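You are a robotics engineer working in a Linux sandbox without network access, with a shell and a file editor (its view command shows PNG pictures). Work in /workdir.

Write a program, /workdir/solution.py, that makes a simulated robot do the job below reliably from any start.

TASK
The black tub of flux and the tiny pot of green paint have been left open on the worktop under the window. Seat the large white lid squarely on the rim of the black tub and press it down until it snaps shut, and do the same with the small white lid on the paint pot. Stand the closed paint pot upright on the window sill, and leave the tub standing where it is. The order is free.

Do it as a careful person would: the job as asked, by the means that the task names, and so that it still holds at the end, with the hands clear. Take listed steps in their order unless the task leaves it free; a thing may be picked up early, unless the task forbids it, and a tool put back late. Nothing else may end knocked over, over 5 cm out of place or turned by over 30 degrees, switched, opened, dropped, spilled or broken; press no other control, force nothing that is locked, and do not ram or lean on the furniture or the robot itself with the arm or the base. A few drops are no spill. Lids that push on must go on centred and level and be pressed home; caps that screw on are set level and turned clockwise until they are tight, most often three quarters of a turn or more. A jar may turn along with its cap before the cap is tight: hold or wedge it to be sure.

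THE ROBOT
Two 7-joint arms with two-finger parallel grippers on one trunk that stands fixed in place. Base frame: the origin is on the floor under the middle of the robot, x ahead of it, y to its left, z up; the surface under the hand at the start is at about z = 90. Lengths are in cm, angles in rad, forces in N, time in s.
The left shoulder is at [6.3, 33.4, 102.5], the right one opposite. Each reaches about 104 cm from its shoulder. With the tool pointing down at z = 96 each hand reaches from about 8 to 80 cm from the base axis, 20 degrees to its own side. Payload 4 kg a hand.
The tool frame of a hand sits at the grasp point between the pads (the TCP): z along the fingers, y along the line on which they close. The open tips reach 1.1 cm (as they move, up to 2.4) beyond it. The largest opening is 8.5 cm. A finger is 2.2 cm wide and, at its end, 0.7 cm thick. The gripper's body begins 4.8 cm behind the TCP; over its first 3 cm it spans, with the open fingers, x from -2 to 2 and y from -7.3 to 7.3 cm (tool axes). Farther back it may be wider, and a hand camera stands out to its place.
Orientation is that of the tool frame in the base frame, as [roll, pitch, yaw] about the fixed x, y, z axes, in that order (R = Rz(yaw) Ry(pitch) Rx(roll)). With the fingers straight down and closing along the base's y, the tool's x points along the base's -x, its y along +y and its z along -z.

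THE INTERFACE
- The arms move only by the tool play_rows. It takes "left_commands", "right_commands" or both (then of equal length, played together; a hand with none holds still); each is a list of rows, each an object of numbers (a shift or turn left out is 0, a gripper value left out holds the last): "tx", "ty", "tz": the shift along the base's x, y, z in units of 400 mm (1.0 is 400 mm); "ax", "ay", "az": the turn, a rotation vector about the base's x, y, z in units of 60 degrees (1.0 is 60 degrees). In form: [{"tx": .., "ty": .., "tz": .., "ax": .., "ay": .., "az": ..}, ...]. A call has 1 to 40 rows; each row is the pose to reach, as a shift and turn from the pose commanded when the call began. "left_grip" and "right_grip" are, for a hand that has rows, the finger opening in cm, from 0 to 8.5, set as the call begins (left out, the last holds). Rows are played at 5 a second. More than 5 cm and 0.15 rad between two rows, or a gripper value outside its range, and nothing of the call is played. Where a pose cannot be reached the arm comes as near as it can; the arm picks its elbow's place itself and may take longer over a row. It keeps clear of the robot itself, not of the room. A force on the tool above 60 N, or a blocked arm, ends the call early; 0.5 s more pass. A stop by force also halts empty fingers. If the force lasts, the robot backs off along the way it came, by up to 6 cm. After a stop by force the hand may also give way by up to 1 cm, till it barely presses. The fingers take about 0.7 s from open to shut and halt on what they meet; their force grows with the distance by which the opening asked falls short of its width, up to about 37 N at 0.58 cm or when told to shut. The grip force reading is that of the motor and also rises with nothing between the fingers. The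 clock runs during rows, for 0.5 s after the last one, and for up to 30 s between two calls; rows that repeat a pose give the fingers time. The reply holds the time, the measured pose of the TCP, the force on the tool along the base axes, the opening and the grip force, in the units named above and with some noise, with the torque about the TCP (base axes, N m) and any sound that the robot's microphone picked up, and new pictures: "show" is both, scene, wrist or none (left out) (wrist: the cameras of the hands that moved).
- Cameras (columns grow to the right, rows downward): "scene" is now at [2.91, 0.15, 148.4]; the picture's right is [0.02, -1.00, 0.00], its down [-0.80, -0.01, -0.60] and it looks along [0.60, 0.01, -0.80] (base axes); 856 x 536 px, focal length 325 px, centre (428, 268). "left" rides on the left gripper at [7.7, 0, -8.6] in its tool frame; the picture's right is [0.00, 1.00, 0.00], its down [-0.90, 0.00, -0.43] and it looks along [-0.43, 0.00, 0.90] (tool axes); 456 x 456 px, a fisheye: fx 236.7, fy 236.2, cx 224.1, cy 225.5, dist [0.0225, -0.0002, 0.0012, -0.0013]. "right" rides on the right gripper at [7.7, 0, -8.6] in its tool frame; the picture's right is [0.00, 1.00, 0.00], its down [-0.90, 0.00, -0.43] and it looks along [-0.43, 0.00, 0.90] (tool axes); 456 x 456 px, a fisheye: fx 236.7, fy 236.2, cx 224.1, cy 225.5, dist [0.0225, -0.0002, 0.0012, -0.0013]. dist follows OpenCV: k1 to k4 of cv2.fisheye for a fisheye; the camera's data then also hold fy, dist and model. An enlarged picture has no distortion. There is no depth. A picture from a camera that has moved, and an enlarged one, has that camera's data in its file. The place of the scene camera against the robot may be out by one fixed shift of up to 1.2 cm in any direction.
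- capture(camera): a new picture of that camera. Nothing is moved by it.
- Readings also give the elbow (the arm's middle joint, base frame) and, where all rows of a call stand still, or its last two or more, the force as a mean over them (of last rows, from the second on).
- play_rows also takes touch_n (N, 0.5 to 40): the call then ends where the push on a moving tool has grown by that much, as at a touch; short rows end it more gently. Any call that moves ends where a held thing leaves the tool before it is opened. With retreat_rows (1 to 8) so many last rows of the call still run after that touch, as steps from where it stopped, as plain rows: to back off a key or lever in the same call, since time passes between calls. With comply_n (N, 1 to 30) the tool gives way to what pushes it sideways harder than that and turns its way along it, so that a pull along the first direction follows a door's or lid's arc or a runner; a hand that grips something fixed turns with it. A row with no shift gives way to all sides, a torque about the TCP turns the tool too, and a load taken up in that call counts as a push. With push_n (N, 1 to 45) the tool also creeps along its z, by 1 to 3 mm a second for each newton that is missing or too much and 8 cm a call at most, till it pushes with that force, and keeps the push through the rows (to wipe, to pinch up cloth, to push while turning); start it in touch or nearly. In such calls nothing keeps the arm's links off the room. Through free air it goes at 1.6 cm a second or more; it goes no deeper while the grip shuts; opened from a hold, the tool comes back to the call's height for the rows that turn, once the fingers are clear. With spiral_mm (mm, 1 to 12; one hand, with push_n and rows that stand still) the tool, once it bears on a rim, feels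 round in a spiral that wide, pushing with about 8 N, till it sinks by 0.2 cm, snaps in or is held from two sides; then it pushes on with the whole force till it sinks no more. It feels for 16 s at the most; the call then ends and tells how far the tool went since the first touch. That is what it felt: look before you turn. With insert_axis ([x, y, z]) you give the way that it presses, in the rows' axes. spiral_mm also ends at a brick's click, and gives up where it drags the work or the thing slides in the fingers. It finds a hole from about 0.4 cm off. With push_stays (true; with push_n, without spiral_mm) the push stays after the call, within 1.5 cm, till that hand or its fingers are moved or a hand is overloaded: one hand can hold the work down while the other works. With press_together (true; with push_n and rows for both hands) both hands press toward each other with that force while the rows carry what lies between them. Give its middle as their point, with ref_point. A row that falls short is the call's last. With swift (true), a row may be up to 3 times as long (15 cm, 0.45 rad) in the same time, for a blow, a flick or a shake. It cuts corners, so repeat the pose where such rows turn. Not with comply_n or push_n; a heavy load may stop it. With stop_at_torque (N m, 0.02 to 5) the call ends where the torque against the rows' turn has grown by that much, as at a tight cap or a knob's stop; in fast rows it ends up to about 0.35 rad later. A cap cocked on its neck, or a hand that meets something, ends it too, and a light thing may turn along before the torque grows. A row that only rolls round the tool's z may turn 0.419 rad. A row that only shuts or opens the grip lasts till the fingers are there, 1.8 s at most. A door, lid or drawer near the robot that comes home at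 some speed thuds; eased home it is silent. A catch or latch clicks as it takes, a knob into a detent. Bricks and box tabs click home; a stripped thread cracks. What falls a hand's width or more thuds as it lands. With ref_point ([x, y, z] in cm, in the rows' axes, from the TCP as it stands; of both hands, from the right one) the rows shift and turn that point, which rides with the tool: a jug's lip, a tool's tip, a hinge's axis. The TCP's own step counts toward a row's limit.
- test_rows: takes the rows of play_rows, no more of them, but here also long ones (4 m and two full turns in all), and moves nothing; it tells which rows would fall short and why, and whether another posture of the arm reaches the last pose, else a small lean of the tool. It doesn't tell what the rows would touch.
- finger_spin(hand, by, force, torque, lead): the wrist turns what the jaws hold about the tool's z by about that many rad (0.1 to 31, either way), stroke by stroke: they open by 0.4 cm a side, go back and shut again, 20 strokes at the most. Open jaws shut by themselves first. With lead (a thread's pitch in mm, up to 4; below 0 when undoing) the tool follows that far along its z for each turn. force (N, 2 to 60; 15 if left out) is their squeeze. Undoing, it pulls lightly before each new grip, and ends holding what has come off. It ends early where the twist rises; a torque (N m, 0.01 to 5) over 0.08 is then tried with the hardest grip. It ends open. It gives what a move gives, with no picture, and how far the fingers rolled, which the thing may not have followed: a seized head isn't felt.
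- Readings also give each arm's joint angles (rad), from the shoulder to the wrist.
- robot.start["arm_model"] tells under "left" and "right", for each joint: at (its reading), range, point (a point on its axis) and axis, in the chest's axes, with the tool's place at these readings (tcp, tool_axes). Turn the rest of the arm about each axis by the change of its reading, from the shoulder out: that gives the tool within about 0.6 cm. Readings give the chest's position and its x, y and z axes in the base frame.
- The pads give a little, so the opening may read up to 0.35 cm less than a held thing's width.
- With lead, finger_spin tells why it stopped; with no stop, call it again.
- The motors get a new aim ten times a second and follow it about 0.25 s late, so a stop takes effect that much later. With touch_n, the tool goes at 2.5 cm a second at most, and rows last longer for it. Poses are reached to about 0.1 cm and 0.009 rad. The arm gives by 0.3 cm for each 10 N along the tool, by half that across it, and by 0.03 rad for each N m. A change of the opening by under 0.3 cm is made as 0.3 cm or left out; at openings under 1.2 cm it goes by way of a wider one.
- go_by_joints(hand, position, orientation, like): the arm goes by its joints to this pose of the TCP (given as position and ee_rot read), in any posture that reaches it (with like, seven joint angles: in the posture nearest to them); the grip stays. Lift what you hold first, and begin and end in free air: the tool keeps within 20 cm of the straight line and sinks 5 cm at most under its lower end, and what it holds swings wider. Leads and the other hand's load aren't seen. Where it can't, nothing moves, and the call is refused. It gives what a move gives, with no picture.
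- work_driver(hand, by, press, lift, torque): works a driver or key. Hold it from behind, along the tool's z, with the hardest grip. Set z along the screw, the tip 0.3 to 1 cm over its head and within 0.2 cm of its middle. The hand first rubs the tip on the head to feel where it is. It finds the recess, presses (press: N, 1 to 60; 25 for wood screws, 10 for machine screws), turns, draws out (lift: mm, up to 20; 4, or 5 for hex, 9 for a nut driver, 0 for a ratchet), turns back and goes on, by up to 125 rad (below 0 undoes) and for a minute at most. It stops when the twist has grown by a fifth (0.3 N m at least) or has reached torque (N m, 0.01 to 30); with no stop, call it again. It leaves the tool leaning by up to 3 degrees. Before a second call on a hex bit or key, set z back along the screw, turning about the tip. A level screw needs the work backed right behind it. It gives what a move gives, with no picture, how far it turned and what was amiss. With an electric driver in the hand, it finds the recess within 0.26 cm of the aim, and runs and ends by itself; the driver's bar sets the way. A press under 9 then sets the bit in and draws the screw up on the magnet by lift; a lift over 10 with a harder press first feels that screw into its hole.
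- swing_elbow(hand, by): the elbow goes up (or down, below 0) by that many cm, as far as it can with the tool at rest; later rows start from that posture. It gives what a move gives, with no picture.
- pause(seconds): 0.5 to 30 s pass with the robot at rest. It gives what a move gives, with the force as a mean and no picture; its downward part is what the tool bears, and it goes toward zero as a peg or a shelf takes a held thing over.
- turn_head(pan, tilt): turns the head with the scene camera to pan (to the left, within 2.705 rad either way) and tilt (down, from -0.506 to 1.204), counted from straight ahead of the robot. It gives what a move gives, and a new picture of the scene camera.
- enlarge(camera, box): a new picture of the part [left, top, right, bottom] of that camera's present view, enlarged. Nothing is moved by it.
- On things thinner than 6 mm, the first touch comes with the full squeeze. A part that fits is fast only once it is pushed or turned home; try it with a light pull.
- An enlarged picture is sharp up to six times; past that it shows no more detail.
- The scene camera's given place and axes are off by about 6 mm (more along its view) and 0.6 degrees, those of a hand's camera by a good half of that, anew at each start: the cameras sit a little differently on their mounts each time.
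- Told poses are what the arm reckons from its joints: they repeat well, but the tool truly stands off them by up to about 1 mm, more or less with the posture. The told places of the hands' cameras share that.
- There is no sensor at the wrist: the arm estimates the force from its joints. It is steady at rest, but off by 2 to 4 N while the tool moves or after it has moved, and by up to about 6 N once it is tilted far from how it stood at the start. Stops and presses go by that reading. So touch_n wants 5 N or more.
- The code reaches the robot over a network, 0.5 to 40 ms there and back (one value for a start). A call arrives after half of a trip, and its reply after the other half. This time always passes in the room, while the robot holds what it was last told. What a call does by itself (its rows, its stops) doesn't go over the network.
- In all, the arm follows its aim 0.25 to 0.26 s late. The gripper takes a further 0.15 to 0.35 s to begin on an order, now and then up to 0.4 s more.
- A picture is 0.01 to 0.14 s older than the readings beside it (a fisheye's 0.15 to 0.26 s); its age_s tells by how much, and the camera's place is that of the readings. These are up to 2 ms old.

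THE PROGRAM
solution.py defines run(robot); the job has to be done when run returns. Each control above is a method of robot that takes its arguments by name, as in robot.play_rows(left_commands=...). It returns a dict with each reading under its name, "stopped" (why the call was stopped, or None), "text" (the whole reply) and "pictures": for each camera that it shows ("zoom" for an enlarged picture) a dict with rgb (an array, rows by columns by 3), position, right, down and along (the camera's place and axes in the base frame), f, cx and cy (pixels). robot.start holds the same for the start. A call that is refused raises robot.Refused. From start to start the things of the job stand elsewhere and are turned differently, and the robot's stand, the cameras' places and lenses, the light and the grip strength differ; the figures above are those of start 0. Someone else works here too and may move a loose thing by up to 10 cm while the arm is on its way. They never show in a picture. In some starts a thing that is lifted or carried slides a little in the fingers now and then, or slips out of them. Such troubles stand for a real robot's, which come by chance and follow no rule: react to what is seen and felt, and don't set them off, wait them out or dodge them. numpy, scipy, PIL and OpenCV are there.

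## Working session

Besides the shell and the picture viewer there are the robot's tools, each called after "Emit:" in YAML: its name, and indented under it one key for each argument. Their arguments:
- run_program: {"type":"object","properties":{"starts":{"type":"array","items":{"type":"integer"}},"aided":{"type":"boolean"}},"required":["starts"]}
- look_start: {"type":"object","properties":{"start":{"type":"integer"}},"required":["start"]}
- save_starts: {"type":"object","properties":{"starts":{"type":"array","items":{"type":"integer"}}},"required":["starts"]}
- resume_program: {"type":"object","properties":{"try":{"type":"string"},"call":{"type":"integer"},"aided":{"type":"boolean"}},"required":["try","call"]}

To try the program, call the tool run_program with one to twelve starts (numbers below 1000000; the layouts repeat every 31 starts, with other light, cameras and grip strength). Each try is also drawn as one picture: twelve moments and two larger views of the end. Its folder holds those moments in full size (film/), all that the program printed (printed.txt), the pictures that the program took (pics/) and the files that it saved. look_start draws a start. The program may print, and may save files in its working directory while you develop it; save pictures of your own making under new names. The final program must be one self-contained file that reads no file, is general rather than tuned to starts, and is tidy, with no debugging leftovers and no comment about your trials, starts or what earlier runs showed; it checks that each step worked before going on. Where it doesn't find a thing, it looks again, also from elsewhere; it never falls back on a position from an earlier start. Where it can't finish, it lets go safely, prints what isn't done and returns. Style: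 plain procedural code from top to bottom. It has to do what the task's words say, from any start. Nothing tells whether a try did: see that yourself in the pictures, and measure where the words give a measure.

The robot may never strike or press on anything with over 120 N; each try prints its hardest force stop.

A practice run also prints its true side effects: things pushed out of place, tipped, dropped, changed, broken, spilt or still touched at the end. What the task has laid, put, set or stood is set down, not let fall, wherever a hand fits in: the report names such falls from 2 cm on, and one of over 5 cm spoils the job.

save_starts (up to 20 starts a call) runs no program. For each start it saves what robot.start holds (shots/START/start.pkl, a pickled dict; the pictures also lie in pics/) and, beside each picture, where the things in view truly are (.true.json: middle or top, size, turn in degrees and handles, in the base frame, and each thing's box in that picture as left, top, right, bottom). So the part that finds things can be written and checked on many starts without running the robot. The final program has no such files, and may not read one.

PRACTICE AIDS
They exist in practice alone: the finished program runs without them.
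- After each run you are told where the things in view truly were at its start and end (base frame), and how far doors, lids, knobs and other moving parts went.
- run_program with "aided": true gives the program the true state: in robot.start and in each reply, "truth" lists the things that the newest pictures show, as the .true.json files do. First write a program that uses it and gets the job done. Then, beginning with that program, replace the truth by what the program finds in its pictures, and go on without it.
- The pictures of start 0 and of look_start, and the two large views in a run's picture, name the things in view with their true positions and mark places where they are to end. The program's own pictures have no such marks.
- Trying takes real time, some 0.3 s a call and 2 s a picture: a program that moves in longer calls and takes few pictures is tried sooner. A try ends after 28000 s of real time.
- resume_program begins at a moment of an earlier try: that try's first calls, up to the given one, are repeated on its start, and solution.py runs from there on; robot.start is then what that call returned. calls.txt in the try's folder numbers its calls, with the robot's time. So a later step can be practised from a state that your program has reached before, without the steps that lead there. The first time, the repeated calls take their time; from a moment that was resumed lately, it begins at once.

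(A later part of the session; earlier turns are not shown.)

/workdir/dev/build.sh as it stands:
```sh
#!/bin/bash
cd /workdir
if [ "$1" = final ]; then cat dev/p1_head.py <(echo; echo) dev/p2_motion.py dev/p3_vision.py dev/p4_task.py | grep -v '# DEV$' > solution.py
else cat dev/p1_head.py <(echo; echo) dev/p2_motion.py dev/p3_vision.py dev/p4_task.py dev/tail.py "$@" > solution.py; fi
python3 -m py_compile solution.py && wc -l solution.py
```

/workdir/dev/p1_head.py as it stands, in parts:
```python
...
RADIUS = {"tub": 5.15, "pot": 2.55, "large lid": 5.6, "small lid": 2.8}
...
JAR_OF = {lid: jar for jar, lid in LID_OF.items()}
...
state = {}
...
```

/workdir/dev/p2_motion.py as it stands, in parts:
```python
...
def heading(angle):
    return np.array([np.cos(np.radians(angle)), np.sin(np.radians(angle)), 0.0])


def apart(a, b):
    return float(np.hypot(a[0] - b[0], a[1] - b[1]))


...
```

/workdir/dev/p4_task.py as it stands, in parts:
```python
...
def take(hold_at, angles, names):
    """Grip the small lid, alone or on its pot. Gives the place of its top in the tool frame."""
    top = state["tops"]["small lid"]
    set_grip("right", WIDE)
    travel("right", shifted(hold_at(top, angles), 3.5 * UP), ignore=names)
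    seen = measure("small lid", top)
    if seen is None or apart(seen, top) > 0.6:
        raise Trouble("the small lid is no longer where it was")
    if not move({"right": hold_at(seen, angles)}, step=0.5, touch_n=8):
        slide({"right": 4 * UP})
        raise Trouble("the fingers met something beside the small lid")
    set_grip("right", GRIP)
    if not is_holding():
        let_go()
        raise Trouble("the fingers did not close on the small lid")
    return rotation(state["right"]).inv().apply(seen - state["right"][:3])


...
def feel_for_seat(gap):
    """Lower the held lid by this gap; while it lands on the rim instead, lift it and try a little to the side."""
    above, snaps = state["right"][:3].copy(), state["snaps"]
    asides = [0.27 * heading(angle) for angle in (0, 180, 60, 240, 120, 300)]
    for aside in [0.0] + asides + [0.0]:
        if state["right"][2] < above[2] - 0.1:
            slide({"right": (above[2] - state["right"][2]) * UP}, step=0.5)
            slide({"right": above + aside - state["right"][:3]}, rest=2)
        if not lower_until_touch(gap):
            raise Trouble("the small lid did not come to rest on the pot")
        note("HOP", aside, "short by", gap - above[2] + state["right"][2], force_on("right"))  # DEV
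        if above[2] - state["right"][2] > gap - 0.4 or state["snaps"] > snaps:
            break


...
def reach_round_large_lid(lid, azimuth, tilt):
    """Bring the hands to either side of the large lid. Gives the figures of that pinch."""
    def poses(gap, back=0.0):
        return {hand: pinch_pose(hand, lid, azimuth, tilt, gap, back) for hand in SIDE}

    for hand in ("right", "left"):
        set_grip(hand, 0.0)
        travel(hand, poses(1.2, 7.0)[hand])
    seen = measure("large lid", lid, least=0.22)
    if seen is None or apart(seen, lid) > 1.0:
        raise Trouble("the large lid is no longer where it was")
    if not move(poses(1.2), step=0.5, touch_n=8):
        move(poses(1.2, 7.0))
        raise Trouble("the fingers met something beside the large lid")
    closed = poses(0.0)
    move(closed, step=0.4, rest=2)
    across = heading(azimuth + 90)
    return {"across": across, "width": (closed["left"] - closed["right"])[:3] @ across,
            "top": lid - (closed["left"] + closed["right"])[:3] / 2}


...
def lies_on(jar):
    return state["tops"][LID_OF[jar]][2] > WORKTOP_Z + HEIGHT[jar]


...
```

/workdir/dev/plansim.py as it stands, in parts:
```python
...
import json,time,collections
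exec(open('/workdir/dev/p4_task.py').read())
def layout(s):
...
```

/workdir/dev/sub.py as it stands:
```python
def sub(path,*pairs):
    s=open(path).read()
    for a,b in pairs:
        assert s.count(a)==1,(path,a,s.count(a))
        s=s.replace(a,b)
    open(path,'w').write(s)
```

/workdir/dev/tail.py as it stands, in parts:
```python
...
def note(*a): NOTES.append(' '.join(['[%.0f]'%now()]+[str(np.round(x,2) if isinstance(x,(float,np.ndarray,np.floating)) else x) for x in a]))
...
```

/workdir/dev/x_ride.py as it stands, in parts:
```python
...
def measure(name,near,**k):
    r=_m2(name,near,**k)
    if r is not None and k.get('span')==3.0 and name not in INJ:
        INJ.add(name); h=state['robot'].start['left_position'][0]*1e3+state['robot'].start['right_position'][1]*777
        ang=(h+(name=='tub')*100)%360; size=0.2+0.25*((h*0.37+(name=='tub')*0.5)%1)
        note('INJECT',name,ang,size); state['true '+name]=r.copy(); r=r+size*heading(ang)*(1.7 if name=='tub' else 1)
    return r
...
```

Emit:
run_program:
  starts: [200,201,203,205,8,26]
  aided: true

```text
start 200: the program ran to its end; ended at 328 s after 232 calls; force stops 0; side effects: none; picture: runs/026_start200/film.png
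truly, at the start (base frame, cm): flux tub middle [73.9, 1.7, 95.6], turned 28.0 degrees; paint tester pot middle [80.9, -17.6, 92.6], turned -2.0 degrees; garden window sill top [93.0, -2.5, 99.6], turned -90.0 degrees; flux tub lid middle [56.0, 20.0, 90.6], turned -90.0 degrees; paint tester pot lid middle [56.0, -27.0, 90.6], turned -90.0 degrees
truly, at the end (base frame, cm): flux tub middle [73.9, 1.6, 95.6], turned 29.0 degrees; paint tester pot middle [80.7, -17.7, 92.6], turned -2.0 degrees; garden window sill top [93.0, -2.5, 99.6], turned -90.0 degrees; mug middle [44.4, 61.7, 94.5], turned 110.0 degrees
Done: close the paint pot
Done: stand the pot on the sill
Done: close the flux tub

start 201: the program ran to its end; ended at 313 s after 198 calls; force stops 0; side effects: none; picture: runs/026_start201/film.png
truly, at the start (base frame, cm): flux tub middle [76.3, 16.4, 95.6], turned 1.0 degrees; paint tester pot middle [70.9, -7.5, 92.6], turned 45.0 degrees; garden window sill top [93.0, -2.5, 99.6], turned -90.0 degrees; flux tub lid middle [56.0, 20.0, 90.6], turned -90.0 degrees; paint tester pot lid middle [56.0, -27.0, 90.6], turned -90.0 degrees
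truly, at the end (base frame, cm): flux tub middle [76.3, 16.6, 95.6], turned 2.0 degrees; paint tester pot middle [70.8, -7.6, 92.6], turned 45.0 degrees; garden window sill top [93.0, -2.5, 99.6], turned -90.0 degrees; mug middle [44.4, 61.7, 94.5], turned 110.0 degrees
Done: close the paint pot
Done: stand the pot on the sill
Done: close the flux tub

start 203: the program ran to its end; ended at 346 s after 242 calls; force stops 0; side effects: none; picture: runs/026_start203/film.png
truly, at the start (base frame, cm): flux tub middle [53.4, 5.9, 95.6], turned -2.0 degrees; paint tester pot middle [65.8, -13.4, 92.6], turned -165.0 degrees; garden window sill top [88.0, -2.5, 99.6], turned -90.0 degrees; flux tub lid middle [51.0, 20.0, 90.6], turned -90.0 degrees; paint tester pot lid middle [51.0, -27.0, 90.6], turned -90.0 degrees
truly, at the end (base frame, cm): flux tub middle [53.4, 5.7, 95.6], turned -2.0 degrees; paint tester pot middle [65.9, -13.4, 92.6], turned -163.0 degrees; garden window sill top [88.0, -2.5, 99.6], turned -90.0 degrees; mug middle [39.4, 61.7, 94.5], turned 110.0 degrees; paint tester pot lid middle [65.9, -13.4, 94.9], turned -84.0 degrees; wipes box middle [87.8, 44.0, 107.1], turned -90.0 degrees; crumpled rag middle [89.1, 46.8, 117.4]; masking tape middle [87.8, -41.0, 101.9], turned -90.0 degrees
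Done: close the paint pot
Done: stand the pot on the sill
Done: close the flux tub

start 205: the program ran to its end; ended at 231 s after 161 calls; force stops 0; side effects: none; picture: runs/026_start205/film.png
truly, at the start (base frame, cm): flux tub middle [70.9, -7.2, 95.6], turned -118.0 degrees; paint tester pot middle [48.9, -14.4, 92.6], turned 44.0 degrees; garden window sill top [88.0, -2.5, 99.6], turned -90.0 degrees; flux tub lid middle [51.0, 20.0, 90.6], turned -90.0 degrees; paint tester pot lid middle [51.0, -27.0, 90.6], turned -90.0 degrees
truly, at the end (base frame, cm): flux tub middle [70.7, -7.1, 95.6], turned -118.0 degrees; paint tester pot middle [48.7, -14.5, 92.6], turned 46.0 degrees; garden window sill top [88.0, -2.5, 99.6], turned -90.0 degrees; mug middle [39.4, 61.7, 94.5], turned 110.0 degrees; paint tester pot lid middle [48.7, -14.5, 94.9], turned -76.0 degrees; wipes box middle [87.8, 44.0, 107.1], turned -90.0 degrees; crumpled rag middle [89.1, 46.8, 117.4]; masking tape middle [87.8, -41.0, 101.9], turned -90.0 degrees
Done: close the paint pot
Done: stand the pot on the sill
Done: close the flux tub

start 8: the program ran to its end; ended at 266 s after 187 calls; force stops 0; side effects: none; picture: runs/026_start8/film.png
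truly, at the start (base frame, cm): flux tub middle [78.5, 16.2, 95.6], turned 66.0 degrees; paint tester pot middle [76.6, -2.6, 92.6], turned 93.0 degrees; garden window sill top [93.0, -2.5, 99.6], turned -90.0 degrees; flux tub lid middle [56.0, 20.0, 90.6], turned -90.0 degrees; paint tester pot lid middle [56.0, -27.0, 90.6], turned -90.0 degrees
truly, at the end (base frame, cm): flux tub middle [78.5, 16.2, 95.6], turned 66.0 degrees; paint tester pot middle [76.6, -2.6, 92.6], turned 93.0 degrees; garden window sill top [93.0, -2.5, 99.6], turned -90.0 degrees; mug middle [44.4, 61.7, 94.5], turned 110.0 degrees
Done: close the paint pot
Done: stand the pot on the sill
Done: close the flux tub

start 26: the program ran to its end; ended at 244 s after 174 calls; force stops 0; side effects: none; picture: runs/026_start26/film.png
truly, at the start (base frame, cm): flux tub middle [80.7, -6.2, 95.6], turned -52.0 degrees; paint tester pot middle [75.3, -26.4, 92.6], turned -70.0 degrees; garden window sill top [93.0, 2.5, 99.6], turned -90.0 degrees; paint tester pot lid middle [56.0, -22.0, 90.6], turned -90.0 degrees; flux tub lid middle [56.0, 25.0, 90.6], turned -90.0 degrees
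truly, at the end (base frame, cm): flux tub middle [80.6, -6.2, 95.6], turned -51.0 degrees; paint tester pot middle [75.3, -26.4, 92.6], turned -69.0 degrees; garden window sill top [93.0, 2.5, 99.6], turned -90.0 degrees; mug middle [44.4, 66.7, 94.5], turned 110.0 degrees; paint tester pot lid middle [75.3, -26.4, 94.9], turned -100.0 degrees
Done: close the paint pot
Done: stand the pot on the sill
Done: close the flux tub
```

```bash
cd /workdir; for d in runs/026_*; do echo == $d; grep -h "NUDGE\|INJECT\|press \|HOP\|TOUCH\|left the tool" $d/notes.txt | cut -c1-130 | head -24; done
```

```text
== runs/026_start200
[68] INJECT pot 358.05 0.42
[73] TOUCH pot [ 0.4 -0.1  1.1] tilt 6 jar [ 80.9 -17.6  95.2] 0 kin 0.77
[73] HOP 0.0 short by 0.73 [-0.4 -0.5 -0.4]
[78] TOUCH pot [ 0.6 -0.1  1.1] tilt 7 jar [ 80.9 -17.6  95.2] 0 kin 0.77
[78] HOP [0.27 0.   0.  ] short by 0.73 [-1.5 -1.4  1.3]
[82] TOUCH pot [ 0.1 -0.1  0.8] tilt 10 jar [ 80.9 -17.6  95.2] 0 kin 0.45
[82] HOP [-0.27  0.    0.  ] short by 0.41 [-1.  -0.3  2.1]
[87] TOUCH pot [0.5 0.1 1.2] tilt 10 jar [ 80.9 -17.6  95.2] 0 kin 0.81
[87] HOP [0.14 0.23 0.  ] short by 0.77 [-1.8 -0.3  1.5]
[91] TOUCH pot [ 0.3 -0.1  1.1] tilt 11 jar [ 80.8 -17.8  95.2] 0 kin 0.75
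[91] HOP [-0.14 -0.23  0.  ] short by 0.71 [-1.8  0.8  1.6]
[96] TOUCH pot [0.4 0.5 1.2] tilt 1 jar [ 80.8 -17.8  95.2] 0 kin 0.85
[96] HOP [-0.13  0.23  0.  ] short by 0.81 [-2.2 -0.4  1.1]
[100] TOUCH pot [ 0.7 -0.1  1.2] tilt 2 jar [ 80.8 -17.8  95.2] 0 kin 0.8
[100] HOP [ 0.14 -0.23  0.  ] short by 0.76 [ 0.6 -1.2  1.4]
[105] TOUCH pot [0.5 0.2 1.2] tilt 2 jar [ 80.8 -17.8  95.2] 0 kin 0.83
[105] HOP 0.0 short by 0.79 [-0.2 -1.3  1.2]
[116] press small lid right 0 25.0 True 96.13 0 False
[132] TOUCH pot [0.1 0.1 1.9] tilt 15 jar [ 80.8 -17.8  95.2] 0 kin 1.59
[132] HOP 0.0 short by 1.45 [-1.2 -0.7  1.3]
[136] TOUCH pot [0.3 0.  0.9] tilt 15 jar [ 80.8 -17.8  95.2] 0 kin 0.61
[136] HOP [0.27 0.   0.  ] short by 0.47 [-1.2  0.2  2.3]
[140] TOUCH pot [-0.2  0.   1.9] tilt 14 jar [ 80.8 -17.8  95.2] 0 kin 1.58
[140] HOP [-0.27  0.    0.  ] short by 1.44 [-1.6 -0.4  1. ]
== runs/026_start201
[68] INJECT pot 149.83 0.26
[74] TOUCH pot [-0.3  0.2  1.2] tilt 0 jar [70.9 -7.5 95.2] 0 kin 0.8
[74] HOP 0.0 short by 0.73 [ 0.6 -0.4  1.1]
[78] TOUCH pot [0.  0.2 1.2] tilt 1 jar [70.9 -7.5 95.2] 0 kin 0.81
[78] HOP [0.27 0.   0.  ] short by 0.74 [ 0.1 -0.6  1.3]
[83] TOUCH pot [-0.5  0.2  1.2] tilt 0 jar [70.9 -7.5 95.2] 0 kin 0.83
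[83] HOP [-0.27  0.    0.  ] short by 0.76 [ 0.3 -0.6  1.1]
[87] TOUCH pot [-0.1  0.4  1.2] tilt 0 jar [70.9 -7.5 95.2] 0 kin 0.83
[87] HOP [0.14 0.23 0.  ] short by 0.76 [ 0.4 -0.7  1.1]
[92] TOUCH pot [-0.3  0.   1.2] tilt 1 jar [70.9 -7.5 95.2] 0 kin 0.8
[92] HOP [-0.14 -0.23  0.  ] short by 0.73 [-0.2  0.1  1.1]
[96] TOUCH pot [-0.4  0.4  1.2] tilt 0 jar [70.9 -7.5 95.2] 0 kin 0.79
[96] HOP [-0.13  0.23  0.  ] short by 0.72 [ 1.1 -0.4  1. ]
[101] TOUCH pot [0.  0.  0.4] tilt 0 jar [70.8 -7.6 95.2] 0 kin -0.02
[101] HOP [ 0.14 -0.23  0.  ] short by -0.09 [0.5 0.5 1.1]
[116] press small lid right 0 16.0 True 95.59 16 True
[168] INJECT tub 249.83 0.38
[208] press large lid left 0 20.0 True 101.95 0 False
[214] NUDGE before tub [-0.4 -0.5  0.8] tilt 7 jar [ 75.9  16.7 101.2] 0 believed [-0.65  0.13  0.75]
[233] NUDGE after tub [ 0.3 -0.3  0.8] tilt 6 jar [ 76.2  16.6 101.2] 0
[253] press large lid left 0 25.0 True 101.88 0 False
[259] NUDGE before tub [ 0.3 -0.3  0.8] tilt 6 jar [ 76.2  16.6 101.2] 0 believed [0.09 0.05 0.68]
[276] NUDGE after tub [-0.1 -0.2  0.4] tilt 0 jar [ 76.2  16.6 101.2] 0
[306] press large lid left 0 27.0 True 101.52 32 True
== runs/026_start203
[67] INJECT pot 331.06 0.32
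[74] TOUCH pot [ 0.3 -0.2  1.2] tilt 0 jar [ 65.8 -13.4  95.2] 0 kin 0.83
[74] HOP 0.0 short by 0.83 [-0.8 -1.   3. ]
[78] TOUCH pot [ 0.5 -0.3  1.2] tilt 0 jar [ 65.8 -13.4  95.2] 0 kin 0.83
[78] HOP [0.27 0.   0.  ] short by 0.83 [-1.  -0.1  2.5]
[82] TOUCH pot [ 0.  -0.3  1.2] tilt 0 jar [ 65.8 -13.4  95.2] 0 kin 0.85
[82] HOP [-0.27  0.    0.  ] short by 0.85 [-0.8 -0.7  4. ]
[87] TOUCH pot [0.3 0.  1.2] tilt 3 jar [ 65.8 -13.4  95.2] 0 kin 0.76
[87] HOP [0.14 0.23 0.  ] short by 0.76 [-0.8 -0.1  2.9]
[91] TOUCH pot [ 0.1 -0.5  1.3] tilt 3 jar [ 65.8 -13.4  95.2] 0 kin 0.91
[91] HOP [-0.14 -0.23  0.  ] short by 0.91 [-1.   0.6  4.5]
[95] TOUCH pot [0.1 0.  1.1] tilt 3 jar [ 65.8 -13.4  95.2] 0 kin 0.61
[95] HOP [-0.13  0.23  0.  ] short by 0.61 [-1.2 -0.2  3.2]
[100] TOUCH pot [ 0.4 -0.5  1.3] tilt 3 jar [ 65.8 -13.4  95.2] 0 kin 0.91
[100] HOP [ 0.14 -0.23  0.  ] short by 0.91 [-1.8  0.   2.8]
[104] TOUCH pot [ 0.3 -0.3  1.3] tilt 3 jar [ 65.8 -13.4  95.2] 0 kin 0.88
[104] HOP 0.0 short by 0.88 [-1.9  0.2  4.4]
[115] press small lid right 0 5.0 True 96.01 0 False
[134] TOUCH pot [0.2 0.  1.2] tilt 7 jar [ 65.8 -13.4  95.2] 0 kin 1.17
[134] HOP 0.0 short by 0.58 [-1.5 -1.4  4.9]
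[138] TOUCH pot [0.4 0.  1.1] tilt 10 jar [ 65.8 -13.4  95.2] 0 kin 1.12
[138] HOP [0.27 0.   0.  ] short by 0.53 [-0.9  0.   2.3]
[142] TOUCH pot [0.  0.  1.6] tilt 5 jar [ 65.9 -13.4  95.2] 0 kin 1.54
[142] HOP [-0.27  0.    0.  ] short by 0.95 [ 0.  -1.2  2.7]
== runs/026_start205
[64] INJECT pot 221.33 0.32
[69] TOUCH pot [-0.3 -0.2  1.2] tilt 2 jar [ 48.9 -14.4  95.2] 0 kin 0.79
[69] HOP 0.0 short by 0.87 [1.1 0.6 1.9]
[74] TOUCH pot [ 0.1 -0.3  1.2] tilt 1 jar [ 48.9 -14.4  95.2] 0 kin 0.81
[74] HOP [0.27 0.   0.  ] short by 0.89 [ 1.4 -0.1  3.6]
[78] TOUCH pot [-0.5 -0.3  1.2] tilt 3 jar [ 48.9 -14.4  95.2] 0 kin 0.76
[78] HOP [-0.27  0.    0.  ] short by 0.84 [-1.   1.1  3. ]
[83] TOUCH pot [0.  0.  0.4] tilt 1 jar [ 48.8 -14.4  95.2] 0 kin 0.03
[83] HOP [0.14 0.23 0.  ] short by 0.11 [1.7 0.7 2.5]
[105] press small lid right 0 5.0 True 95.59 28 True
[157] INJECT tub 321.33 0.45
[185] press large lid right 0 20.0 True 101.95 0 False
[187] NUDGE before tub [ 0.4 -0.3  0.8] tilt 6 jar [ 70.6  -7.4 101.2] 0 believed [ 0.03 -0.38  0.75]
[198] NUDGE after tub [0.  0.1 0.4] tilt 0 jar [ 70.6  -7.1 101.2] 0
[224] press large lid right 0 22.0 True 101.61 36 True
== runs/026_start26
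[66] INJECT pot 232.33 0.29
[71] TOUCH pot [-0.1 -0.2  1.2] tilt 0 jar [ 75.3 -26.4  95.2] 0 kin 0.84
[71] HOP 0.0 short by 0.84 [-0.9 -1.3  2.1]
[75] TOUCH pot [ 0.2 -0.3  1.2] tilt 0 jar [ 75.3 -26.4  95.2] 0 kin 0.83
[75] HOP [0.27 0.   0.  ] short by 0.83 [-1.  -1.3  1.2]
[80] TOUCH pot [-0.4 -0.3  1.2] tilt 0 jar [ 75.3 -26.4  95.2] 0 kin 0.85
[80] HOP [-0.27  0.    0.  ] short by 0.85 [-0.6 -0.7  3. ]
[84] TOUCH pot [0.  0.1 1.2] tilt 0 jar [ 75.3 -26.4  95.2] 0 kin 0.83
[84] HOP [0.14 0.23 0.  ] short by 0.83 [-1.5 -2.3  1.9]
[88] TOUCH pot [-0.2 -0.5  1.2] tilt 0 jar [ 75.3 -26.4  95.2] 0 kin 0.83
[88] HOP [-0.14 -0.23  0.  ] short by 0.83 [-0.6 -1.4  1.3]
[92] TOUCH pot [-0.2  0.   1.2] tilt 0 jar [ 75.3 -26.4  95.2] 0 kin 0.81
[92] HOP [-0.13  0.23  0.  ] short by 0.81 [-2.1 -1.6  2.7]
[97] TOUCH pot [ 0.1 -0.5  1.2] tilt 0 jar [ 75.3 -26.4  95.2] 0 kin 0.81
[97] HOP [ 0.14 -0.23  0.  ] short by 0.81 [-1.3 -1.2  2.9]
[101] TOUCH pot [ 0.  -0.2  1.2] tilt 0 jar [ 75.3 -26.4  95.2] 0 kin 0.84
[101] HOP 0.0 short by 0.84 [-0.9 -1.6  2.4]
[121] press small lid right 0 16.0 True 95.61 25 True
[178] INJECT tub 332.33 0.42
[207] press large lid right 0 35.0 True 101.93 0 False
[208] NUDGE before tub [ 0.2 -0.3  0.7] tilt 5 jar [ 80.5  -6.2 101.2] 0 believed [-0.02 -0.15  0.73]
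[219] NUDGE after tub [0.1 0.1 0.4] tilt 0 jar [ 80.5  -6.2 101.2] 0
[237] press large lid right 0 37.0 True 101.64 22 True
== runs/026_start8
[69] INJECT pot 126.6 0.36
[74] TOUCH pot [-0.2  0.3  1.3] tilt 1 jar [76.6 -2.6 95.2] 0 kin 0.86
[74] HOP 0.0 short by 0.85 [ 1.1 -0.2  3.6]
[78] TOUCH pot [0.1 0.2 1.2] tilt 1 jar [76.6 -2.6 95.2] 0 kin 0.84
[78] HOP [0.27 0.   0.  ] short by 0.82 [1.7 0.7 2.6]
[82] TOUCH pot [-0.4  0.2  1.3] tilt 1 jar [76.6 -2.6 95.2] 0 kin 0.86
[82] HOP [-0.27  0.    0.  ] short by 0.84 [1.1 0.  2.1]
[87] TOUCH pot [0.  0.5 1.3] tilt 1 jar [76.6 -2.6 95.2] 0 kin 0.84
[87] HOP [0.14 0.23 0.  ] short by 0.82 [2.  1.2 1.5]
[91] TOUCH pot [-0.3  0.1  1.3] tilt 1 jar [76.6 -2.6 95.2] 0 kin 0.84
[91] HOP [-0.14 -0.23  0.  ] short by 0.83 [1.4 0.  0.7]
[95] TOUCH pot [-0.3  0.6  1.3] tilt 1 jar [76.6 -2.6 95.2] 0 kin 0.82
[95] HOP [-0.13  0.23  0.  ] short by 0.81 [0.9 0.5 1.7]
[100] TOUCH pot [-0.1  0.1  1.2] tilt 0 jar [76.6 -2.6 95.2] 0 kin 0.82
[100] HOP [ 0.14 -0.23  0.  ] short by 0.8 [ 1.6 -0.7  0.4]
[104] TOUCH pot [-0.2  0.3  1.3] tilt 1 jar [76.6 -2.6 95.2] 0 kin 0.85
[104] HOP 0.0 short by 0.84 [2.9 0.3 1.4]
[115] press small lid right 0 25.0 True 96.18 0 False
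[130] TOUCH pot [0.1 0.2 1.9] tilt 14 jar [76.6 -2.6 95.2] 0 kin 1.46
[130] HOP 0.0 short by 0.85 [ 1.  -1.7  1.5]
[134] TOUCH pot [0.4 0.2 1.9] tilt 14 jar [76.6 -2.6 95.2] 0 kin 1.52
[134] HOP [0.27 0.   0.  ] short by 0.91 [ 0.8 -0.7  2.3]
[139] TOUCH pot [-0.1  0.2  0.9] tilt 14 jar [76.6 -2.6 95.2] 0 kin 0.54
[139] HOP [-0.27  0.    0.  ] short by -0.07 [1.8 0.  2.1]
```

```bash
cd /workdir; ls runs | sed 's/_start.*//' | uniq -c | tail -12 | tr '\n' ' '; cat > dev/t13.py <<'EOF'
import pickle,glob,sys,numpy as np
np.set_printoptions(precision=2,suppress=True,linewidth=200)
R=[]
for d in sorted(sum([glob.glob('runs/'+p) for p in sys.argv[1:]],[])):
    try: L=pickle.load(open(d+'/log.pkl','rb'))
    except: continue
    pot=None; held=[]
    for e in L:
        if e.get('name')=='pot' and e['kind']=='zoom' and e.get('seen') is not None and not held: pot=e
        if e['kind']=='held' and pot is not None and e['t']-pot['t']<8 and e.get('seen') is not None: held.append(e)
    if not held or 'paint tester pot' not in held[-1]['truth']: continue
    h=held[-1]
    tp=np.array(pot['truth']['paint tester pot']['centre'])+[0,0,2.6]; tl=np.array(h['truth']['paint tester pot lid']['centre'])+[0,0,.6]
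    ep=pot['seen']-tp; c=h['pic']['position']; ray=h['seen']-c
    B=c+ray*(h['near'][2]-c[2])/ray[2]
    u=ray[:2]/np.linalg.norm(ray[:2]); v=np.array([-u[1],u[0]]); M=np.array([u,v])
    R.append(np.r_[M@(h['seen']-tl-ep)[:2],M@(B-tl-ep)[:2],M@(h['near']-tl-ep)[:2],(h['seen']-tl)[2],(h['near']-tl)[2],M@ep[:2],np.linalg.norm(ray[:2])/-ray[2],h['truth']['paint tester pot lid']['tilt']])
    if '-v' in sys.argv: print(d[5:],R[-1])
R=np.array(R); print(len(R)); print('       size     | kinz     | kin     | zs zk | pot | slope tilt'); print('mean',R.mean(0)); print('std ',R.std(0)); print('max ',abs(R).max(0))
EOF
python3 dev/t13.py '01[5-9]_*' '02[01]_*' '023_*' -v | tail -50
```

```text
      4 016       6 017       8 018       2 019      12 020      12 021      12 022       3 023       4 024       6 025       6 026 019_start0 [-0.03  0.07 -0.05  0.07  0.03 -0.05 -0.08 -0.05 -0.    0.05  0.43  0.  ]
019_start12 [ 0.01 -0.02  0.02 -0.02  0.04  0.03  0.05  0.03 -0.08 -0.05  0.44  0.  ]
020_start1 [-0.05  0.01 -0.06  0.01 -0.09  0.06 -0.05 -0.01  0.03 -0.03  0.35  0.  ]
020_start10 [ 0.02  0.06  0.07  0.06  0.06 -0.01  0.11 -0.01 -0.11  0.05  0.44  0.  ]
020_start13 [ 0.09 -0.03 -0.   -0.03 -0.01  0.04 -0.18  0.04 -0.08 -0.08  0.44  1.  ]
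020_start14 [-0.02  0.09 -0.01  0.09  0.03  0.07 -0.02 -0.06  0.03 -0.01  0.23  0.  ]
020_start15 [-0.05 -0.02 -0.05 -0.02 -0.01  0.03 -0.02 -0.02 -0.11 -0.03  0.43  0.  ]
020_start16 [ 0.07 -0.   -0.01 -0.   -0.03 -0.13 -0.15  0.02  0.01  0.08  0.44  0.  ]
020_start17 [ 0.04  0.08 -0.07  0.08 -0.06  0.07 -0.19  0.06 -0.11 -0.02  0.45  0.  ]
020_start3 [ 0.03  0.03  0.07  0.03  0.08 -0.03  0.08  0.   -0.02 -0.03  0.44  1.  ]
020_start6 [-0.04 -0.1  -0.01 -0.1   0.04  0.09  0.12  0.05 -0.03 -0.    0.43  1.  ]
020_start7 [ 0.03 -0.08  0.   -0.08  0.04 -0.08 -0.08 -0.01 -0.01  0.04  0.45  0.  ]
020_start8 [ 0.    0.01 -0.01  0.01  0.01  0.02 -0.07  0.    0.   -0.02  0.22  0.  ]
020_start9 [ 0.11  0.04  0.06  0.04  0.01  0.03 -0.08  0.03 -0.02 -0.04  0.45  0.  ]
021_start111 [-0.07 -0.16 -0.05 -0.16 -0.08 -0.09  0.03 -0.02  0.09  0.1   0.45  0.  ]
021_start112 [ 0.01 -0.   -0.04 -0.   -0.06  0.   -0.12 -0.01 -0.01 -0.02  0.45  0.  ]
021_start113 [ 0.1  -0.02  0.07 -0.02  0.09 -0.09 -0.08  0.   -0.06  0.06  0.44  0.  ]
021_start114 [-0.06 -0.06 -0.03 -0.06 -0.04  0.03  0.04 -0.01 -0.03 -0.05  0.44  0.  ]
021_start115 [ 0.1  -0.02  0.   -0.02 -0.02 -0.02 -0.27 -0.06 -0.08  0.04  0.45  1.  ]
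021_start116 [-0.01 -0.09  0.05 -0.09  0.08 -0.07  0.18  0.05 -0.02 -0.07  0.44  1.  ]
021_start117 [-0.01  0.04 -0.08  0.04 -0.06  0.12 -0.17  0.01  0.09 -0.02  0.44  1.  ]
021_start118 [-0.07  0.05 -0.03  0.05 -0.02 -0.07  0.13  0.02  0.06  0.12  0.44  0.  ]
021_start119 [ 0.03  0.03  0.05  0.03  0.04  0.07 -0.01 -0.05  0.07 -0.02  0.44  0.  ]
021_start120 [ 0.06 -0.08 -0.01 -0.08  0.01 -0.07 -0.11  0.06 -0.01  0.07  0.44  1.  ]
021_start121 [-0.1  -0.01 -0.09 -0.01 -0.08  0.    0.08  0.04  0.06 -0.03  0.44  0.  ]
021_start122 [-0.06  0.05  0.01  0.05 -0.03  0.02  0.11 -0.05 -0.02  0.06  0.45  4.  ]
023_start125 [ 0.02 -0.    0.04 -0.    0.03 -0.16  0.07  0.02  0.    0.29  0.33  0.  ]
023_start126 [-0.03 -0.06 -0.03 -0.06 -0.   -0.01 -0.01 -0.01  0.08  0.13  0.44  0.  ]
023_start21 [-0.06 -0.08 -0.11 -0.08 -0.1  -0.04 -0.15 -0.03  0.05 -0.07  0.43  1.  ]
29
       size     | kinz     | kin     | zs zk | pot | slope tilt
mean [ 0.   -0.01 -0.01 -0.01 -0.   -0.01 -0.03  0.   -0.01  0.02  0.42  0.41]
std  [0.06 0.06 0.05 0.06 0.05 0.07 0.11 0.04 0.06 0.08 0.06 0.81]
max  [0.11 0.16 0.11 0.16 0.1  0.16 0.27 0.06 0.11 0.29 0.45 4.  ]
```

```bash
cd /workdir; cat > /tmp/e.py <<'EOF'
from sub import sub
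p='dev/p4_task.py'
sub(p,('''    asides = [0.27 * heading(angle) for angle in (0, 180, 60, 240, 120, 300)]
''','''    asides = [by * heading(angle + turn) for by, turn in ((0.15, 0), (0.27, 30)) for angle in range(0, 360, 60)]
'''),
('> gap - 0.4 or','> gap - 0.45 or'),
('''    seen = measure("small lid", top)
    if seen is None or apart(seen, top) > 0.6:
''','''    seen = measure("small lid", top, least=0.45)
    if seen is None:
'''),
('''    if seen is None or apart(seen, lid) > 1.0:
''','''    if (seen is None or apart(seen, lid) > 1.0) and not lies_on("tub"):
'''))
EOF
PYTHONPATH=dev python3 /tmp/e.py; cat > dev/t14.py <<'EOF'
import pickle,glob,sys,numpy as np
n=0
for d in sorted(glob.glob('runs/*')):
    try: L=pickle.load(open(d+'/log.pkl','rb'))
    except: continue
    if not isinstance(L,list) or not L or not L[0].get('truth'): continue
    n+=1; last={}
    for e in L:
        for k,t in (e.get('truth') or {}).items():
            if 'centre' not in t: continue
            c=np.array(t['centre'])
            if k in last and abs(c[2]-last[k][2])<0.2 and np.linalg.norm(c-last[k])>1.5 and t.get('foot_top_z',[99])[0]<90.1: print(d[5:],round(e.get('t',0)),k,last[k],c)
            last[k]=c
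print(n)
EOF
python3 dev/t14.py | tail -40
```

```text
016_start1 0 paint tester pot lid [ 51.  -32.   90.6] [ 57.8 -24.3  90.6]
017_start8 0 paint tester pot lid [ 56.  -27.   90.6] [ 57.4 -25.3  90.6]
018_start17 0 paint tester pot lid [ 51.  -27.   90.6] [ 54.7 -23.8  90.6]
018_start4 0 paint tester pot lid [ 51.  -27.   90.6] [ 44.6 -13.4  90.6]
020_start1 69 paint tester pot lid [ 51.  -32.   90.6] [ 56.6 -25.1  90.6]
020_start1 88 paint tester pot lid [ 56.6 -25.1  90.6] [ 55.8 -22.1  90.6]
020_start14 71 paint tester pot lid [ 56.  -27.   90.6] [ 73.9 -17.6  90.6]
023_start125 77 paint tester pot lid [ 51.  -32.   90.6] [ 62.5 -32.1  90.6]
023_start125 215 flux tub lid [51.  15.  90.6] [42.9  6.8 90.6]
023_start126 76 paint tester pot lid [ 46.  -27.   90.6] [ 37.9 -35.2  90.6]
023_start126 103 paint tester pot lid [ 37.9 -35.2  90.6] [ 44.5 -19.8  90.6]
023_start126 246 flux tub lid [46.  20.  90.6] [46.   8.5 90.6]
023_start21 73 paint tester pot lid [ 46.  -27.   90.6] [ 37.9 -35.2  90.6]
023_start21 217 flux tub lid [46.  20.  90.6] [37.8 11.7 90.6]
025_start203 193 flux tub lid [51.  20.  90.6] [50.7 18.4 90.6]
025_start203 225 flux tub lid [50.7 18.4 90.6] [46.6 22.4 90.6]
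025_start8 72 paint tester pot lid [ 56.  -27.   90.6] [ 67.  -11.8  90.6]
63
```

```bash
cd /workdir; cat > dev/x_move.py <<'EOF'
_find=find; DONE=set(); RNG=[]
def find(name):
    top=_find(name)
    if not RNG: RNG.append(np.random.default_rng(int(abs(state['robot'].start['left_position'][0])*1e3)))
    if np.any(state['mount']) and top[2]<102.5:
        on=name in JAR_OF and lies_on(JAR_OF[name]); key=(name,on,state['snaps'] if on else 0)
        if key not in DONE and RNG[0].random()<0.5:
            DONE.add(key)
            for _ in range(30):
                d=RNG[0].uniform(2,10)*heading(RNG[0].uniform(0,360)); new=top+d
                own=(name,JAR_OF[name]) if on else (name,)
                if 40<new[0]<state['sill']-RADIUS[name]-2 and all(apart(new,o)>RADIUS[name]+RADIUS[n]+2 for n,o in state['tops'].items() if n not in own): break
            else: return top
            note('INJECT move',key,d)
            for n in own: state['tops'][n]=state['tops'][n]+d
            return state['tops'][name]
    return top
EOF
dev/build.sh dev/x_move.py
```

```text
1187 solution.py
```

Emit:
run_program:
  starts: [2,5,11,19,24,29]
  aided: true

```text
start 2: the program ran to its end; ended at 273 s after 199 calls; force stops 0; side effects: none; picture: runs/027_start2/film.png
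truly, at the start (base frame, cm): flux tub middle [64.0, 11.6, 95.6], turned -129.0 degrees; paint tester pot middle [55.6, -11.9, 92.6], turned 164.0 degrees; garden window sill top [83.0, -2.5, 99.6], turned -90.0 degrees; paint tester pot lid middle [46.0, -27.0, 90.6], turned -90.0 degrees; flux tub lid middle [46.0, 20.0, 90.6], turned -90.0 degrees
truly, at the end (base frame, cm): flux tub middle [63.7, 11.6, 95.6], turned -129.0 degrees; paint tester pot middle [81.8, -18.0, 102.2], turned 151.0 degrees; garden window sill top [83.0, -2.5, 99.6], turned -90.0 degrees; mug middle [34.4, 61.7, 94.5], turned 110.0 degrees; wipes box middle [82.8, 44.0, 107.1], turned -90.0 degrees; crumpled rag middle [84.1, 46.8, 117.4]; masking tape middle [82.8, -41.0, 101.9], turned -90.0 degrees
Trying again: the small lid is no longer where it was.
Trying again: the small lid is no longer where it was.
Trying again: the large lid is no longer where it was.
Done: close the paint pot
Done: stand the pot on the sill
Done: close the flux tub

start 5: the program ran to its end; ended at 271 s after 179 calls; force stops 0; side effects: none; picture: runs/027_start5/film.png
truly, at the start (base frame, cm): flux tub middle [70.2, 7.6, 95.6], turned 47.0 degrees; paint tester pot middle [47.8, 0.5, 92.6], turned -33.0 degrees; garden window sill top [88.0, -2.5, 99.6], turned -90.0 degrees; flux tub lid middle [51.0, 20.0, 90.6], turned -90.0 degrees; paint tester pot lid middle [51.0, -27.0, 90.6], turned -90.0 degrees
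truly, at the end (base frame, cm): flux tub middle [70.0, 7.6, 95.6], turned 47.0 degrees; paint tester pot middle [86.7, -15.9, 102.2], turned -61.0 degrees; garden window sill top [88.0, -2.5, 99.6], turned -90.0 degrees; mug middle [39.4, 61.7, 94.5], turned 110.0 degrees; wipes box middle [87.8, 44.0, 107.1], turned -90.0 degrees; crumpled rag middle [89.1, 46.8, 117.4]; masking tape middle [87.8, -41.0, 101.9], turned -90.0 degrees
Trying again: the small lid is no longer where it was.
Trying again: the large lid is no longer where it was.
Done: close the paint pot
Done: stand the pot on the sill
Done: close the flux tub

start 11: the program ran to its end; ended at 224 s after 144 calls; force stops 0; side effects: none; picture: runs/027_start11/film.png
truly, at the start (base frame, cm): flux tub middle [44.3, -10.1, 95.6], turned 91.0 degrees; paint tester pot middle [44.6, -23.0, 92.6], turned -94.0 degrees; paint tester pot lid middle [56.0, -27.0, 90.6], turned -90.0 degrees; flux tub lid middle [56.0, 20.0, 90.6], turned -90.0 degrees
truly, at the end (base frame, cm): flux tub middle [44.1, -10.3, 95.6], turned 92.0 degrees; paint tester pot middle [91.8, -21.9, 102.2], turned -142.0 degrees; garden window sill top [93.0, -2.5, 99.6], turned -90.0 degrees; mug middle [44.4, 61.7, 94.5], turned 110.0 degrees; flux tub lid middle [44.1, -10.3, 100.9], turned -90.0 degrees
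Done: close the paint pot
Done: stand the pot on the sill
Done: close the flux tub

start 19: the program ran to its end; ended at 529 s after 363 calls; force stops 0; side effects: none; picture: runs/027_start19/film.png
truly, at the start (base frame, cm): flux tub middle [70.9, -7.2, 95.6], turned -118.0 degrees; paint tester pot middle [48.9, -14.4, 92.6], turned 44.0 degrees; garden window sill top [88.0, -2.5, 99.6], turned -90.0 degrees; paint tester pot lid middle [51.0, -27.0, 90.6], turned -90.0 degrees; flux tub lid middle [51.0, 20.0, 90.6], turned -90.0 degrees
truly, at the end (base frame, cm): flux tub middle [70.6, -7.3, 95.6], turned -118.0 degrees; paint tester pot middle [47.4, -14.7, 92.6], turned 43.0 degrees; garden window sill top [88.0, -2.5, 99.6], turned -90.0 degrees; mug middle [39.4, 61.7, 94.5], turned 110.0 degrees; paint tester pot lid middle [50.5, -14.0, 92.8], turned -78.0 degrees; wipes box middle [87.8, 44.0, 107.1], turned -90.0 degrees; crumpled rag middle [89.1, 46.8, 117.4]; masking tape middle [87.8, -41.0, 101.9], turned -90.0 degrees
Trying again: the small lid is no longer where it was.
Trying again: the small lid was not found.
Trying again: the small lid was not found.
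Trying again: the small lid was not found.
Trying again: the small lid was not found.
Trying again: the small lid was not found.
Trying again: the small lid was not found.
Trying again: the small lid was not found.
Trying again: the small lid was not found.
NOT done: close the paint pot
NOT done: stand the pot on the sill
Done: close the flux tub

start 24: the program ran to its end; ended at 226 s after 150 calls; force stops 0; side effects: none; picture: runs/027_start24/film.png
truly, at the start (base frame, cm): flux tub middle [57.5, -0.5, 95.6], turned -80.0 degrees; paint tester pot middle [37.6, -20.4, 92.6], turned 78.0 degrees; garden window sill top [83.0, -7.5, 99.6], turned -90.0 degrees; mug middle [34.4, 56.7, 94.5], turned 110.0 degrees; paint tester pot lid middle [46.0, -32.0, 90.6], turned -90.0 degrees; crumpled rag middle [84.1, 41.8, 117.4]; wipes box middle [82.8, 39.0, 107.1], turned -90.0 degrees
truly, at the end (base frame, cm): flux tub middle [57.2, -0.5, 95.6], turned -81.0 degrees; paint tester pot middle [81.7, -27.1, 102.2], turned 100.0 degrees; garden window sill top [83.0, -7.5, 99.6], turned -90.0 degrees; mug middle [34.4, 56.7, 94.5], turned 110.0 degrees; masking tape middle [82.8, -46.0, 101.9], turned -90.0 degrees; crumpled rag middle [84.1, 41.8, 117.4]; wipes box middle [82.8, 39.0, 107.1], turned -90.0 degrees; paint tester pot lid middle [81.7, -27.1, 104.5], turned -48.0 degrees
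Done: close the paint pot
Done: stand the pot on the sill
Done: close the flux tub

start 29: the program ran to its end; ended at 972 s after 579 calls; force stops 0; side effects: none; picture: runs/027_start29/film.png
truly, at the start (base frame, cm): flux tub middle [69.7, 0.8, 95.6], turned 146.0 degrees; paint tester pot middle [56.2, -18.6, 92.6], turned -29.0 degrees; garden window sill top [88.0, -2.5, 99.6], turned -90.0 degrees; paint tester pot lid middle [51.0, -27.0, 90.6], turned -90.0 degrees; flux tub lid middle [51.0, 20.0, 90.6], turned -90.0 degrees
truly, at the end (base frame, cm): flux tub middle [72.4, 2.0, 95.6], turned 147.0 degrees; paint tester pot middle [86.7, -21.0, 102.2], turned -36.0 degrees; garden window sill top [88.0, -2.5, 99.6], turned -90.0 degrees; mug middle [39.4, 61.7, 94.5], turned 110.0 degrees; wipes box middle [87.8, 44.0, 107.1], turned -90.0 degrees; crumpled rag middle [89.1, 46.8, 117.4]; masking tape middle [87.8, -41.0, 101.9], turned -90.0 degrees
Trying again: the hands did not close on the large lid.
Done: close the paint pot
Done: stand the pot on the sill
NOT done: close the flux tub
```

```bash
cd /workdir; for d in runs/027_*; do echo == $d; grep -h "NUDGE\|INJECT\|press \|HOP\|TRUTH\|DRAW\|\['" $d/notes.txt | grep -v "heard: snap" | cut -c1-110 | head -24; done
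```

```text
== runs/027_start11
[69] HOP 0.0 short by -0.02 [ 2.  -1.4  0.4]
[86] press small lid right 0 5.0 True 95.55 19 True
[216] press large lid left 0 6.0 True 101.56 22 True
== runs/027_start19
[68] HOP 0.0 short by -0.01 [-2.7 -2.2  0.1]
[72] INJECT move ('small lid', np.True_, 0) [ 2.66 -0.11  0.  ]
[82] TRUTH MOVED paint tester pot [48.7, -14.4, 92.6] [47.5, -14.7, 92.6] 0
[98] press small lid right 0 6.0 True 95.46 45 False
[105] DRAW BACK
[140] DRAW BACK
[179] DRAW BACK
[218] DRAW BACK
[260] DRAW BACK
[320] DRAW BACK
[357] DRAW BACK
[395] DRAW BACK
[432] DRAW BACK
[522] press large lid right 0 21.0 True 101.53 28 True
== runs/027_start2
[52] INJECT move ('small lid', np.False_, 0) [ 1.52 -3.13  0.  ]
[55] INJECT move ('pot', False, 0) [0.89 2.79 0.  ]
[58] DRAW BACK
[83] HOP 0.0 short by 0.02 [0.  0.5 1.2]
[100] press small lid right 0 5.0 True 95.62 19 True
[109] INJECT move ('small lid', np.True_, 1) [-2.18  5.89  0.  ]
[114] DRAW BACK
[202] TRUTH MOVED flux tub [64.0, 11.6, 95.6] [63.7, 11.6, 95.6] 0
[216] INJECT move ('large lid', np.True_, 1) [-7.65  2.46  0.  ]
[230] DRAW BACK
[266] press large lid left 0 6.0 True 101.62 32 True
== runs/027_start24
[77] HOP 0.0 short by -0.04 [0.4 0.9 2.7]
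[95] press small lid right 0 5.0 True 95.59 22 True
[182] TRUTH MOVED flux tub [57.5, -0.5, 95.6] [57.2, -0.5, 95.6] 0
[219] press large lid left 0 6.0 True 101.57 22 True
== runs/027_start29
[52] INJECT move ('pot', False, 0) [-2.61  0.57  0.  ]
[69] HOP 0.0 short by -0.01 [ 1.4 -0.3  1.6]
[87] press small lid right 0 5.0 True 95.55 22 True
[178] TRUTH MOVED flux tub [69.7, 0.7, 95.6] [69.4, 0.7, 95.6] 0
[192] INJECT move ('large lid', np.True_, 1) [-4.89 -2.24  0.  ]
[212] TRUTH MOVED flux tub [69.7, 0.8, 95.6] [70.0, 1.0, 95.6] 0
[214] TRUTH MOVED flux tub [70.0, 1.0, 95.6] [72.0, 2.4, 95.6] 0
[217] TRUTH MOVED flux tub [72.0, 2.4, 95.6] [72.4, 2.5, 95.6] 0
[224] press large lid left 0 18.0 True 101.51 45 False
[258] DRAW BACK
[360] ['stopped in row 6 (left hand): the arm was blocked; the commanded pose is now the measured one'] [ 45.9
[362] press large lid left 0 29.0 True 101.51 40 False
[450] ['stopped in row 6 (left hand): the arm was blocked; the commanded pose is now the measured one'] [ 46. 
[452] press large lid left 0 28.0 True 101.51 36 False
[542] ['stopped in row 6 (left hand): the arm was blocked; the commanded pose is now the measured one'] [ 45.9
[544] press large lid left 0 28.0 True 101.51 40 False
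[567] TRUTH MOVED flux tub [72.5, 2.5, 95.6] [72.4, 2.0, 95.6] 0
[633] ['stopped in row 6 (left hand): the arm was blocked; the commanded pose is now the measured one'] [ 46. 
[635] press large lid left 0 28.0 True 101.52 36 False
[724] ['stopped in row 6 (left hand): the arm was blocked; the commanded pose is now the measured one'] [ 45.9
[726] press large lid left 0 28.0 True 101.5 36 False
[816] ['stopped in row 6 (left hand): the arm was blocked; the commanded pose is now the measured one'] [ 45.9
[818] press large lid left 0 28.0 True 101.52 36 False
[909] ['stopped in row 6 (left hand): the arm was blocked; the commanded pose is now the measured one'] [ 46. 
== runs/027_start5
[75] HOP 0.0 short by -0.08 [-0.7  1.3  1.9]
[80] INJECT move ('small lid', np.True_, 0) [7.85 3.53 0.  ]
[88] DRAW BACK
[108] press small lid right 0 5.0 True 95.57 22 True
[214] INJECT move ('large lid', np.True_, 1) [0.57 8.61 0.  ]
[229] DRAW BACK
[264] press large lid left 0 16.0 True 101.61 25 True
```

```bash
cd /workdir; sed -n '/INJECT move (.large/,$p' runs/027_start29/notes.txt | cut -c1-190 | head -42; sed -i "s/ and t.get('foot_top_z',\[99\])\[0\]<90.1//" dev/t14.py; python3 dev/t14.py | grep -v " lid " | tail
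```

```text
[192] INJECT move ('large lid', np.True_, 1) [-4.89 -2.24  0.  ]
[202] finger large lid left -30.93 15
[212] TRUTH MOVED flux tub [69.7, 0.8, 95.6] [70.0, 1.0, 95.6] 0
[214] TRUTH MOVED flux tub [70.0, 1.0, 95.6] [72.0, 2.4, 95.6] 0
[217] TRUTH MOVED flux tub [72.0, 2.4, 95.6] [72.4, 2.5, 95.6] 0
[224] press large lid left 0 18.0 True 101.51 45 False
[232] plan large lid 20.0 [0, 20]
[232] pinch plan (0, 0, 20)
[243] measure large lid {'least': 0.22} score 0.09 seen None -near None ERR [61.4 -2.6 91.2] tilt 180
[258] DRAW BACK
[266] spot large lid 0.75 [61.53 -2.53 91.2 ] true [61.4 -2.6 91.2]
[269] spot large lid 0.82 [61.43 -2.53 91.2 ] true [61.4 -2.6 91.2]
[269] spot large lid 0.38 [ 53.23  -5.43 101.6 ] true [61.4 -2.6 91.2]
[269] measure large lid {'span': 1.0} score 0.98 seen [61.43 -2.66 91.2 ] -near [ 0.   -0.13  0.  ] ERR [ 0.03 -0.06  0.  ] tilt 180
[272] spot tub 0.95 [ 72.69   2.54 101.2 ] true [ 72.4   2.5 101.2]
[274] spot tub 0.96 [ 72.74   2.59 101.2 ] true [ 72.4   2.5 101.2]
[274] measure tub {'span': 1.0} score 0.96 seen [ 72.43   2.44 101.2 ] -near [-0.31 -0.15  0.  ] ERR [ 0.03 -0.06  0.  ] tilt 0
[274] plan large lid 28.72 [0, 25]
[274] pinch plan (0, 0, 25)
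[287] measure large lid {'least': 0.22} score 0.57 seen [61.6 -2.9 91.2] -near [ 0.17 -0.24  0.  ] ERR [ 0.2 -0.3  0. ] tilt 180
[303] carry [61.43 -2.66 92.7 ] true-believed [-0.06 -0.06  0.02] true lid-tub [-11.   -5.2  -8.6] tilt 180
[310] measure tub {'span': 3.0, 'least': 0.4} score 0.69 seen [ 72.49   2.38 101.2 ] -near [ 0.05 -0.06  0.  ] ERR [ 0.09 -0.12  0.  ] tilt 0
[314] carry [ 72.46   2.41 103.  ] true-believed [-0.02 -0.12 -0.03] true lid-tub [ 0.  -0.2  1.7] tilt 180
[317] carry [ 72.46   2.41 101.5 ] true-believed [ 0.   -0.14  0.28] true lid-tub [ 0.1 -0.2  1.2] tilt 180
[331] spot large lid 0.94 [ 72.2    2.34 101.6 ] true [ 72.3   2.4 102.4]
[331] measure large lid {'span': 1.0} score 0.98 seen [ 72.35   2.31 101.6 ] -near [ 0.15 -0.03  0.  ] ERR [ 0.05 -0.09 -0.8 ] tilt 180
[341] finger large lid left -25.21 25
[360] ['stopped in row 6 (left hand): the arm was blocked; the commanded pose is now the measured one'] [ 45.9 -44.  114.    0.2  15.    0. ]
[362] press large lid left 0 29.0 True 101.51 40 False
[370] plan large lid 25.0 [0, 25]
[370] pinch plan (0, 0, 25)
[381] measure large lid {'least': 0.22} score 0.52 seen [ 72.46   1.59 101.6 ] -near [ 0.12 -0.72  0.  ] ERR [-0.14 -0.41 -0.8 ] tilt 180
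[399] carry [ 72.35   2.31 103.1 ] true-believed [ 0.27 -0.07  0.77] true lid-tub [ 0.2 -0.3  2.6] tilt 180
[402] measure tub {'span': 3.0, 'least': 0.4} score 0.72 seen [ 72.51   2.37 101.2 ] -near [ 0.05 -0.04  0.  ] ERR [ 0.11 -0.13  0.  ] tilt 0
[406] carry [ 72.51   2.37 103.  ] true-believed [ 0.36 -0.06  0.84] true lid-tub [ 0.5 -0.2  2.6] tilt 180
[409] carry [ 72.51   2.37 101.5 ] true-believed [ 0.3  -0.09  0.81] true lid-tub [ 0.4 -0.2  1.2] tilt 180
[423] spot large lid 0.95 [ 72.4    2.19 101.6 ] true [ 72.5   2.3 102.4]
[423] measure large lid {'span': 1.0} score 0.98 seen [ 72.57   2.22 101.6 ] -near [0.17 0.03 0.  ] ERR [ 0.07 -0.08 -0.8 ] tilt 180
[433] finger large lid left -25.2 25
[450] ['stopped in row 6 (left hand): the arm was blocked; the commanded pose is now the measured one'] [ 46.  -43.9 114.1   0.2  15.2   0.1]
[452] press large lid left 0 28.0 True 101.51 36 False
[460] plan large lid 25.0 [0, 25]
021_start122 113 paint tester pot [ 75.7 -22.  104.7] [ 86.8 -21.9 104.7]
023_start126 195 paint tester pot [ 70.7 -21.8 104.7] [ 81.8 -21.9 104.7]
023_start21 167 paint tester pot [ 70.8 -23.2 104.8] [ 82.  -23.2 104.9]
027_start19 105 paint tester pot [ 48.9 -14.4  92.6] [ 47.4 -14.7  92.6]
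027_start2 136 paint tester pot [ 70.6 -18.  104.6] [ 81.8 -18.  104.6]
027_start24 122 paint tester pot [ 70.4 -27.  104.6] [ 81.6 -27.1 104.7]
027_start29 111 paint tester pot [ 75.4 -21.  104.7] [ 86.7 -20.9 104.7]
027_start29 243 flux tub [69.4  0.7 95.6] [72.4  2.5 95.6]
027_start5 137 paint tester pot [ 75.5 -16.1 104.6] [ 86.7 -16.  104.7]
69
```

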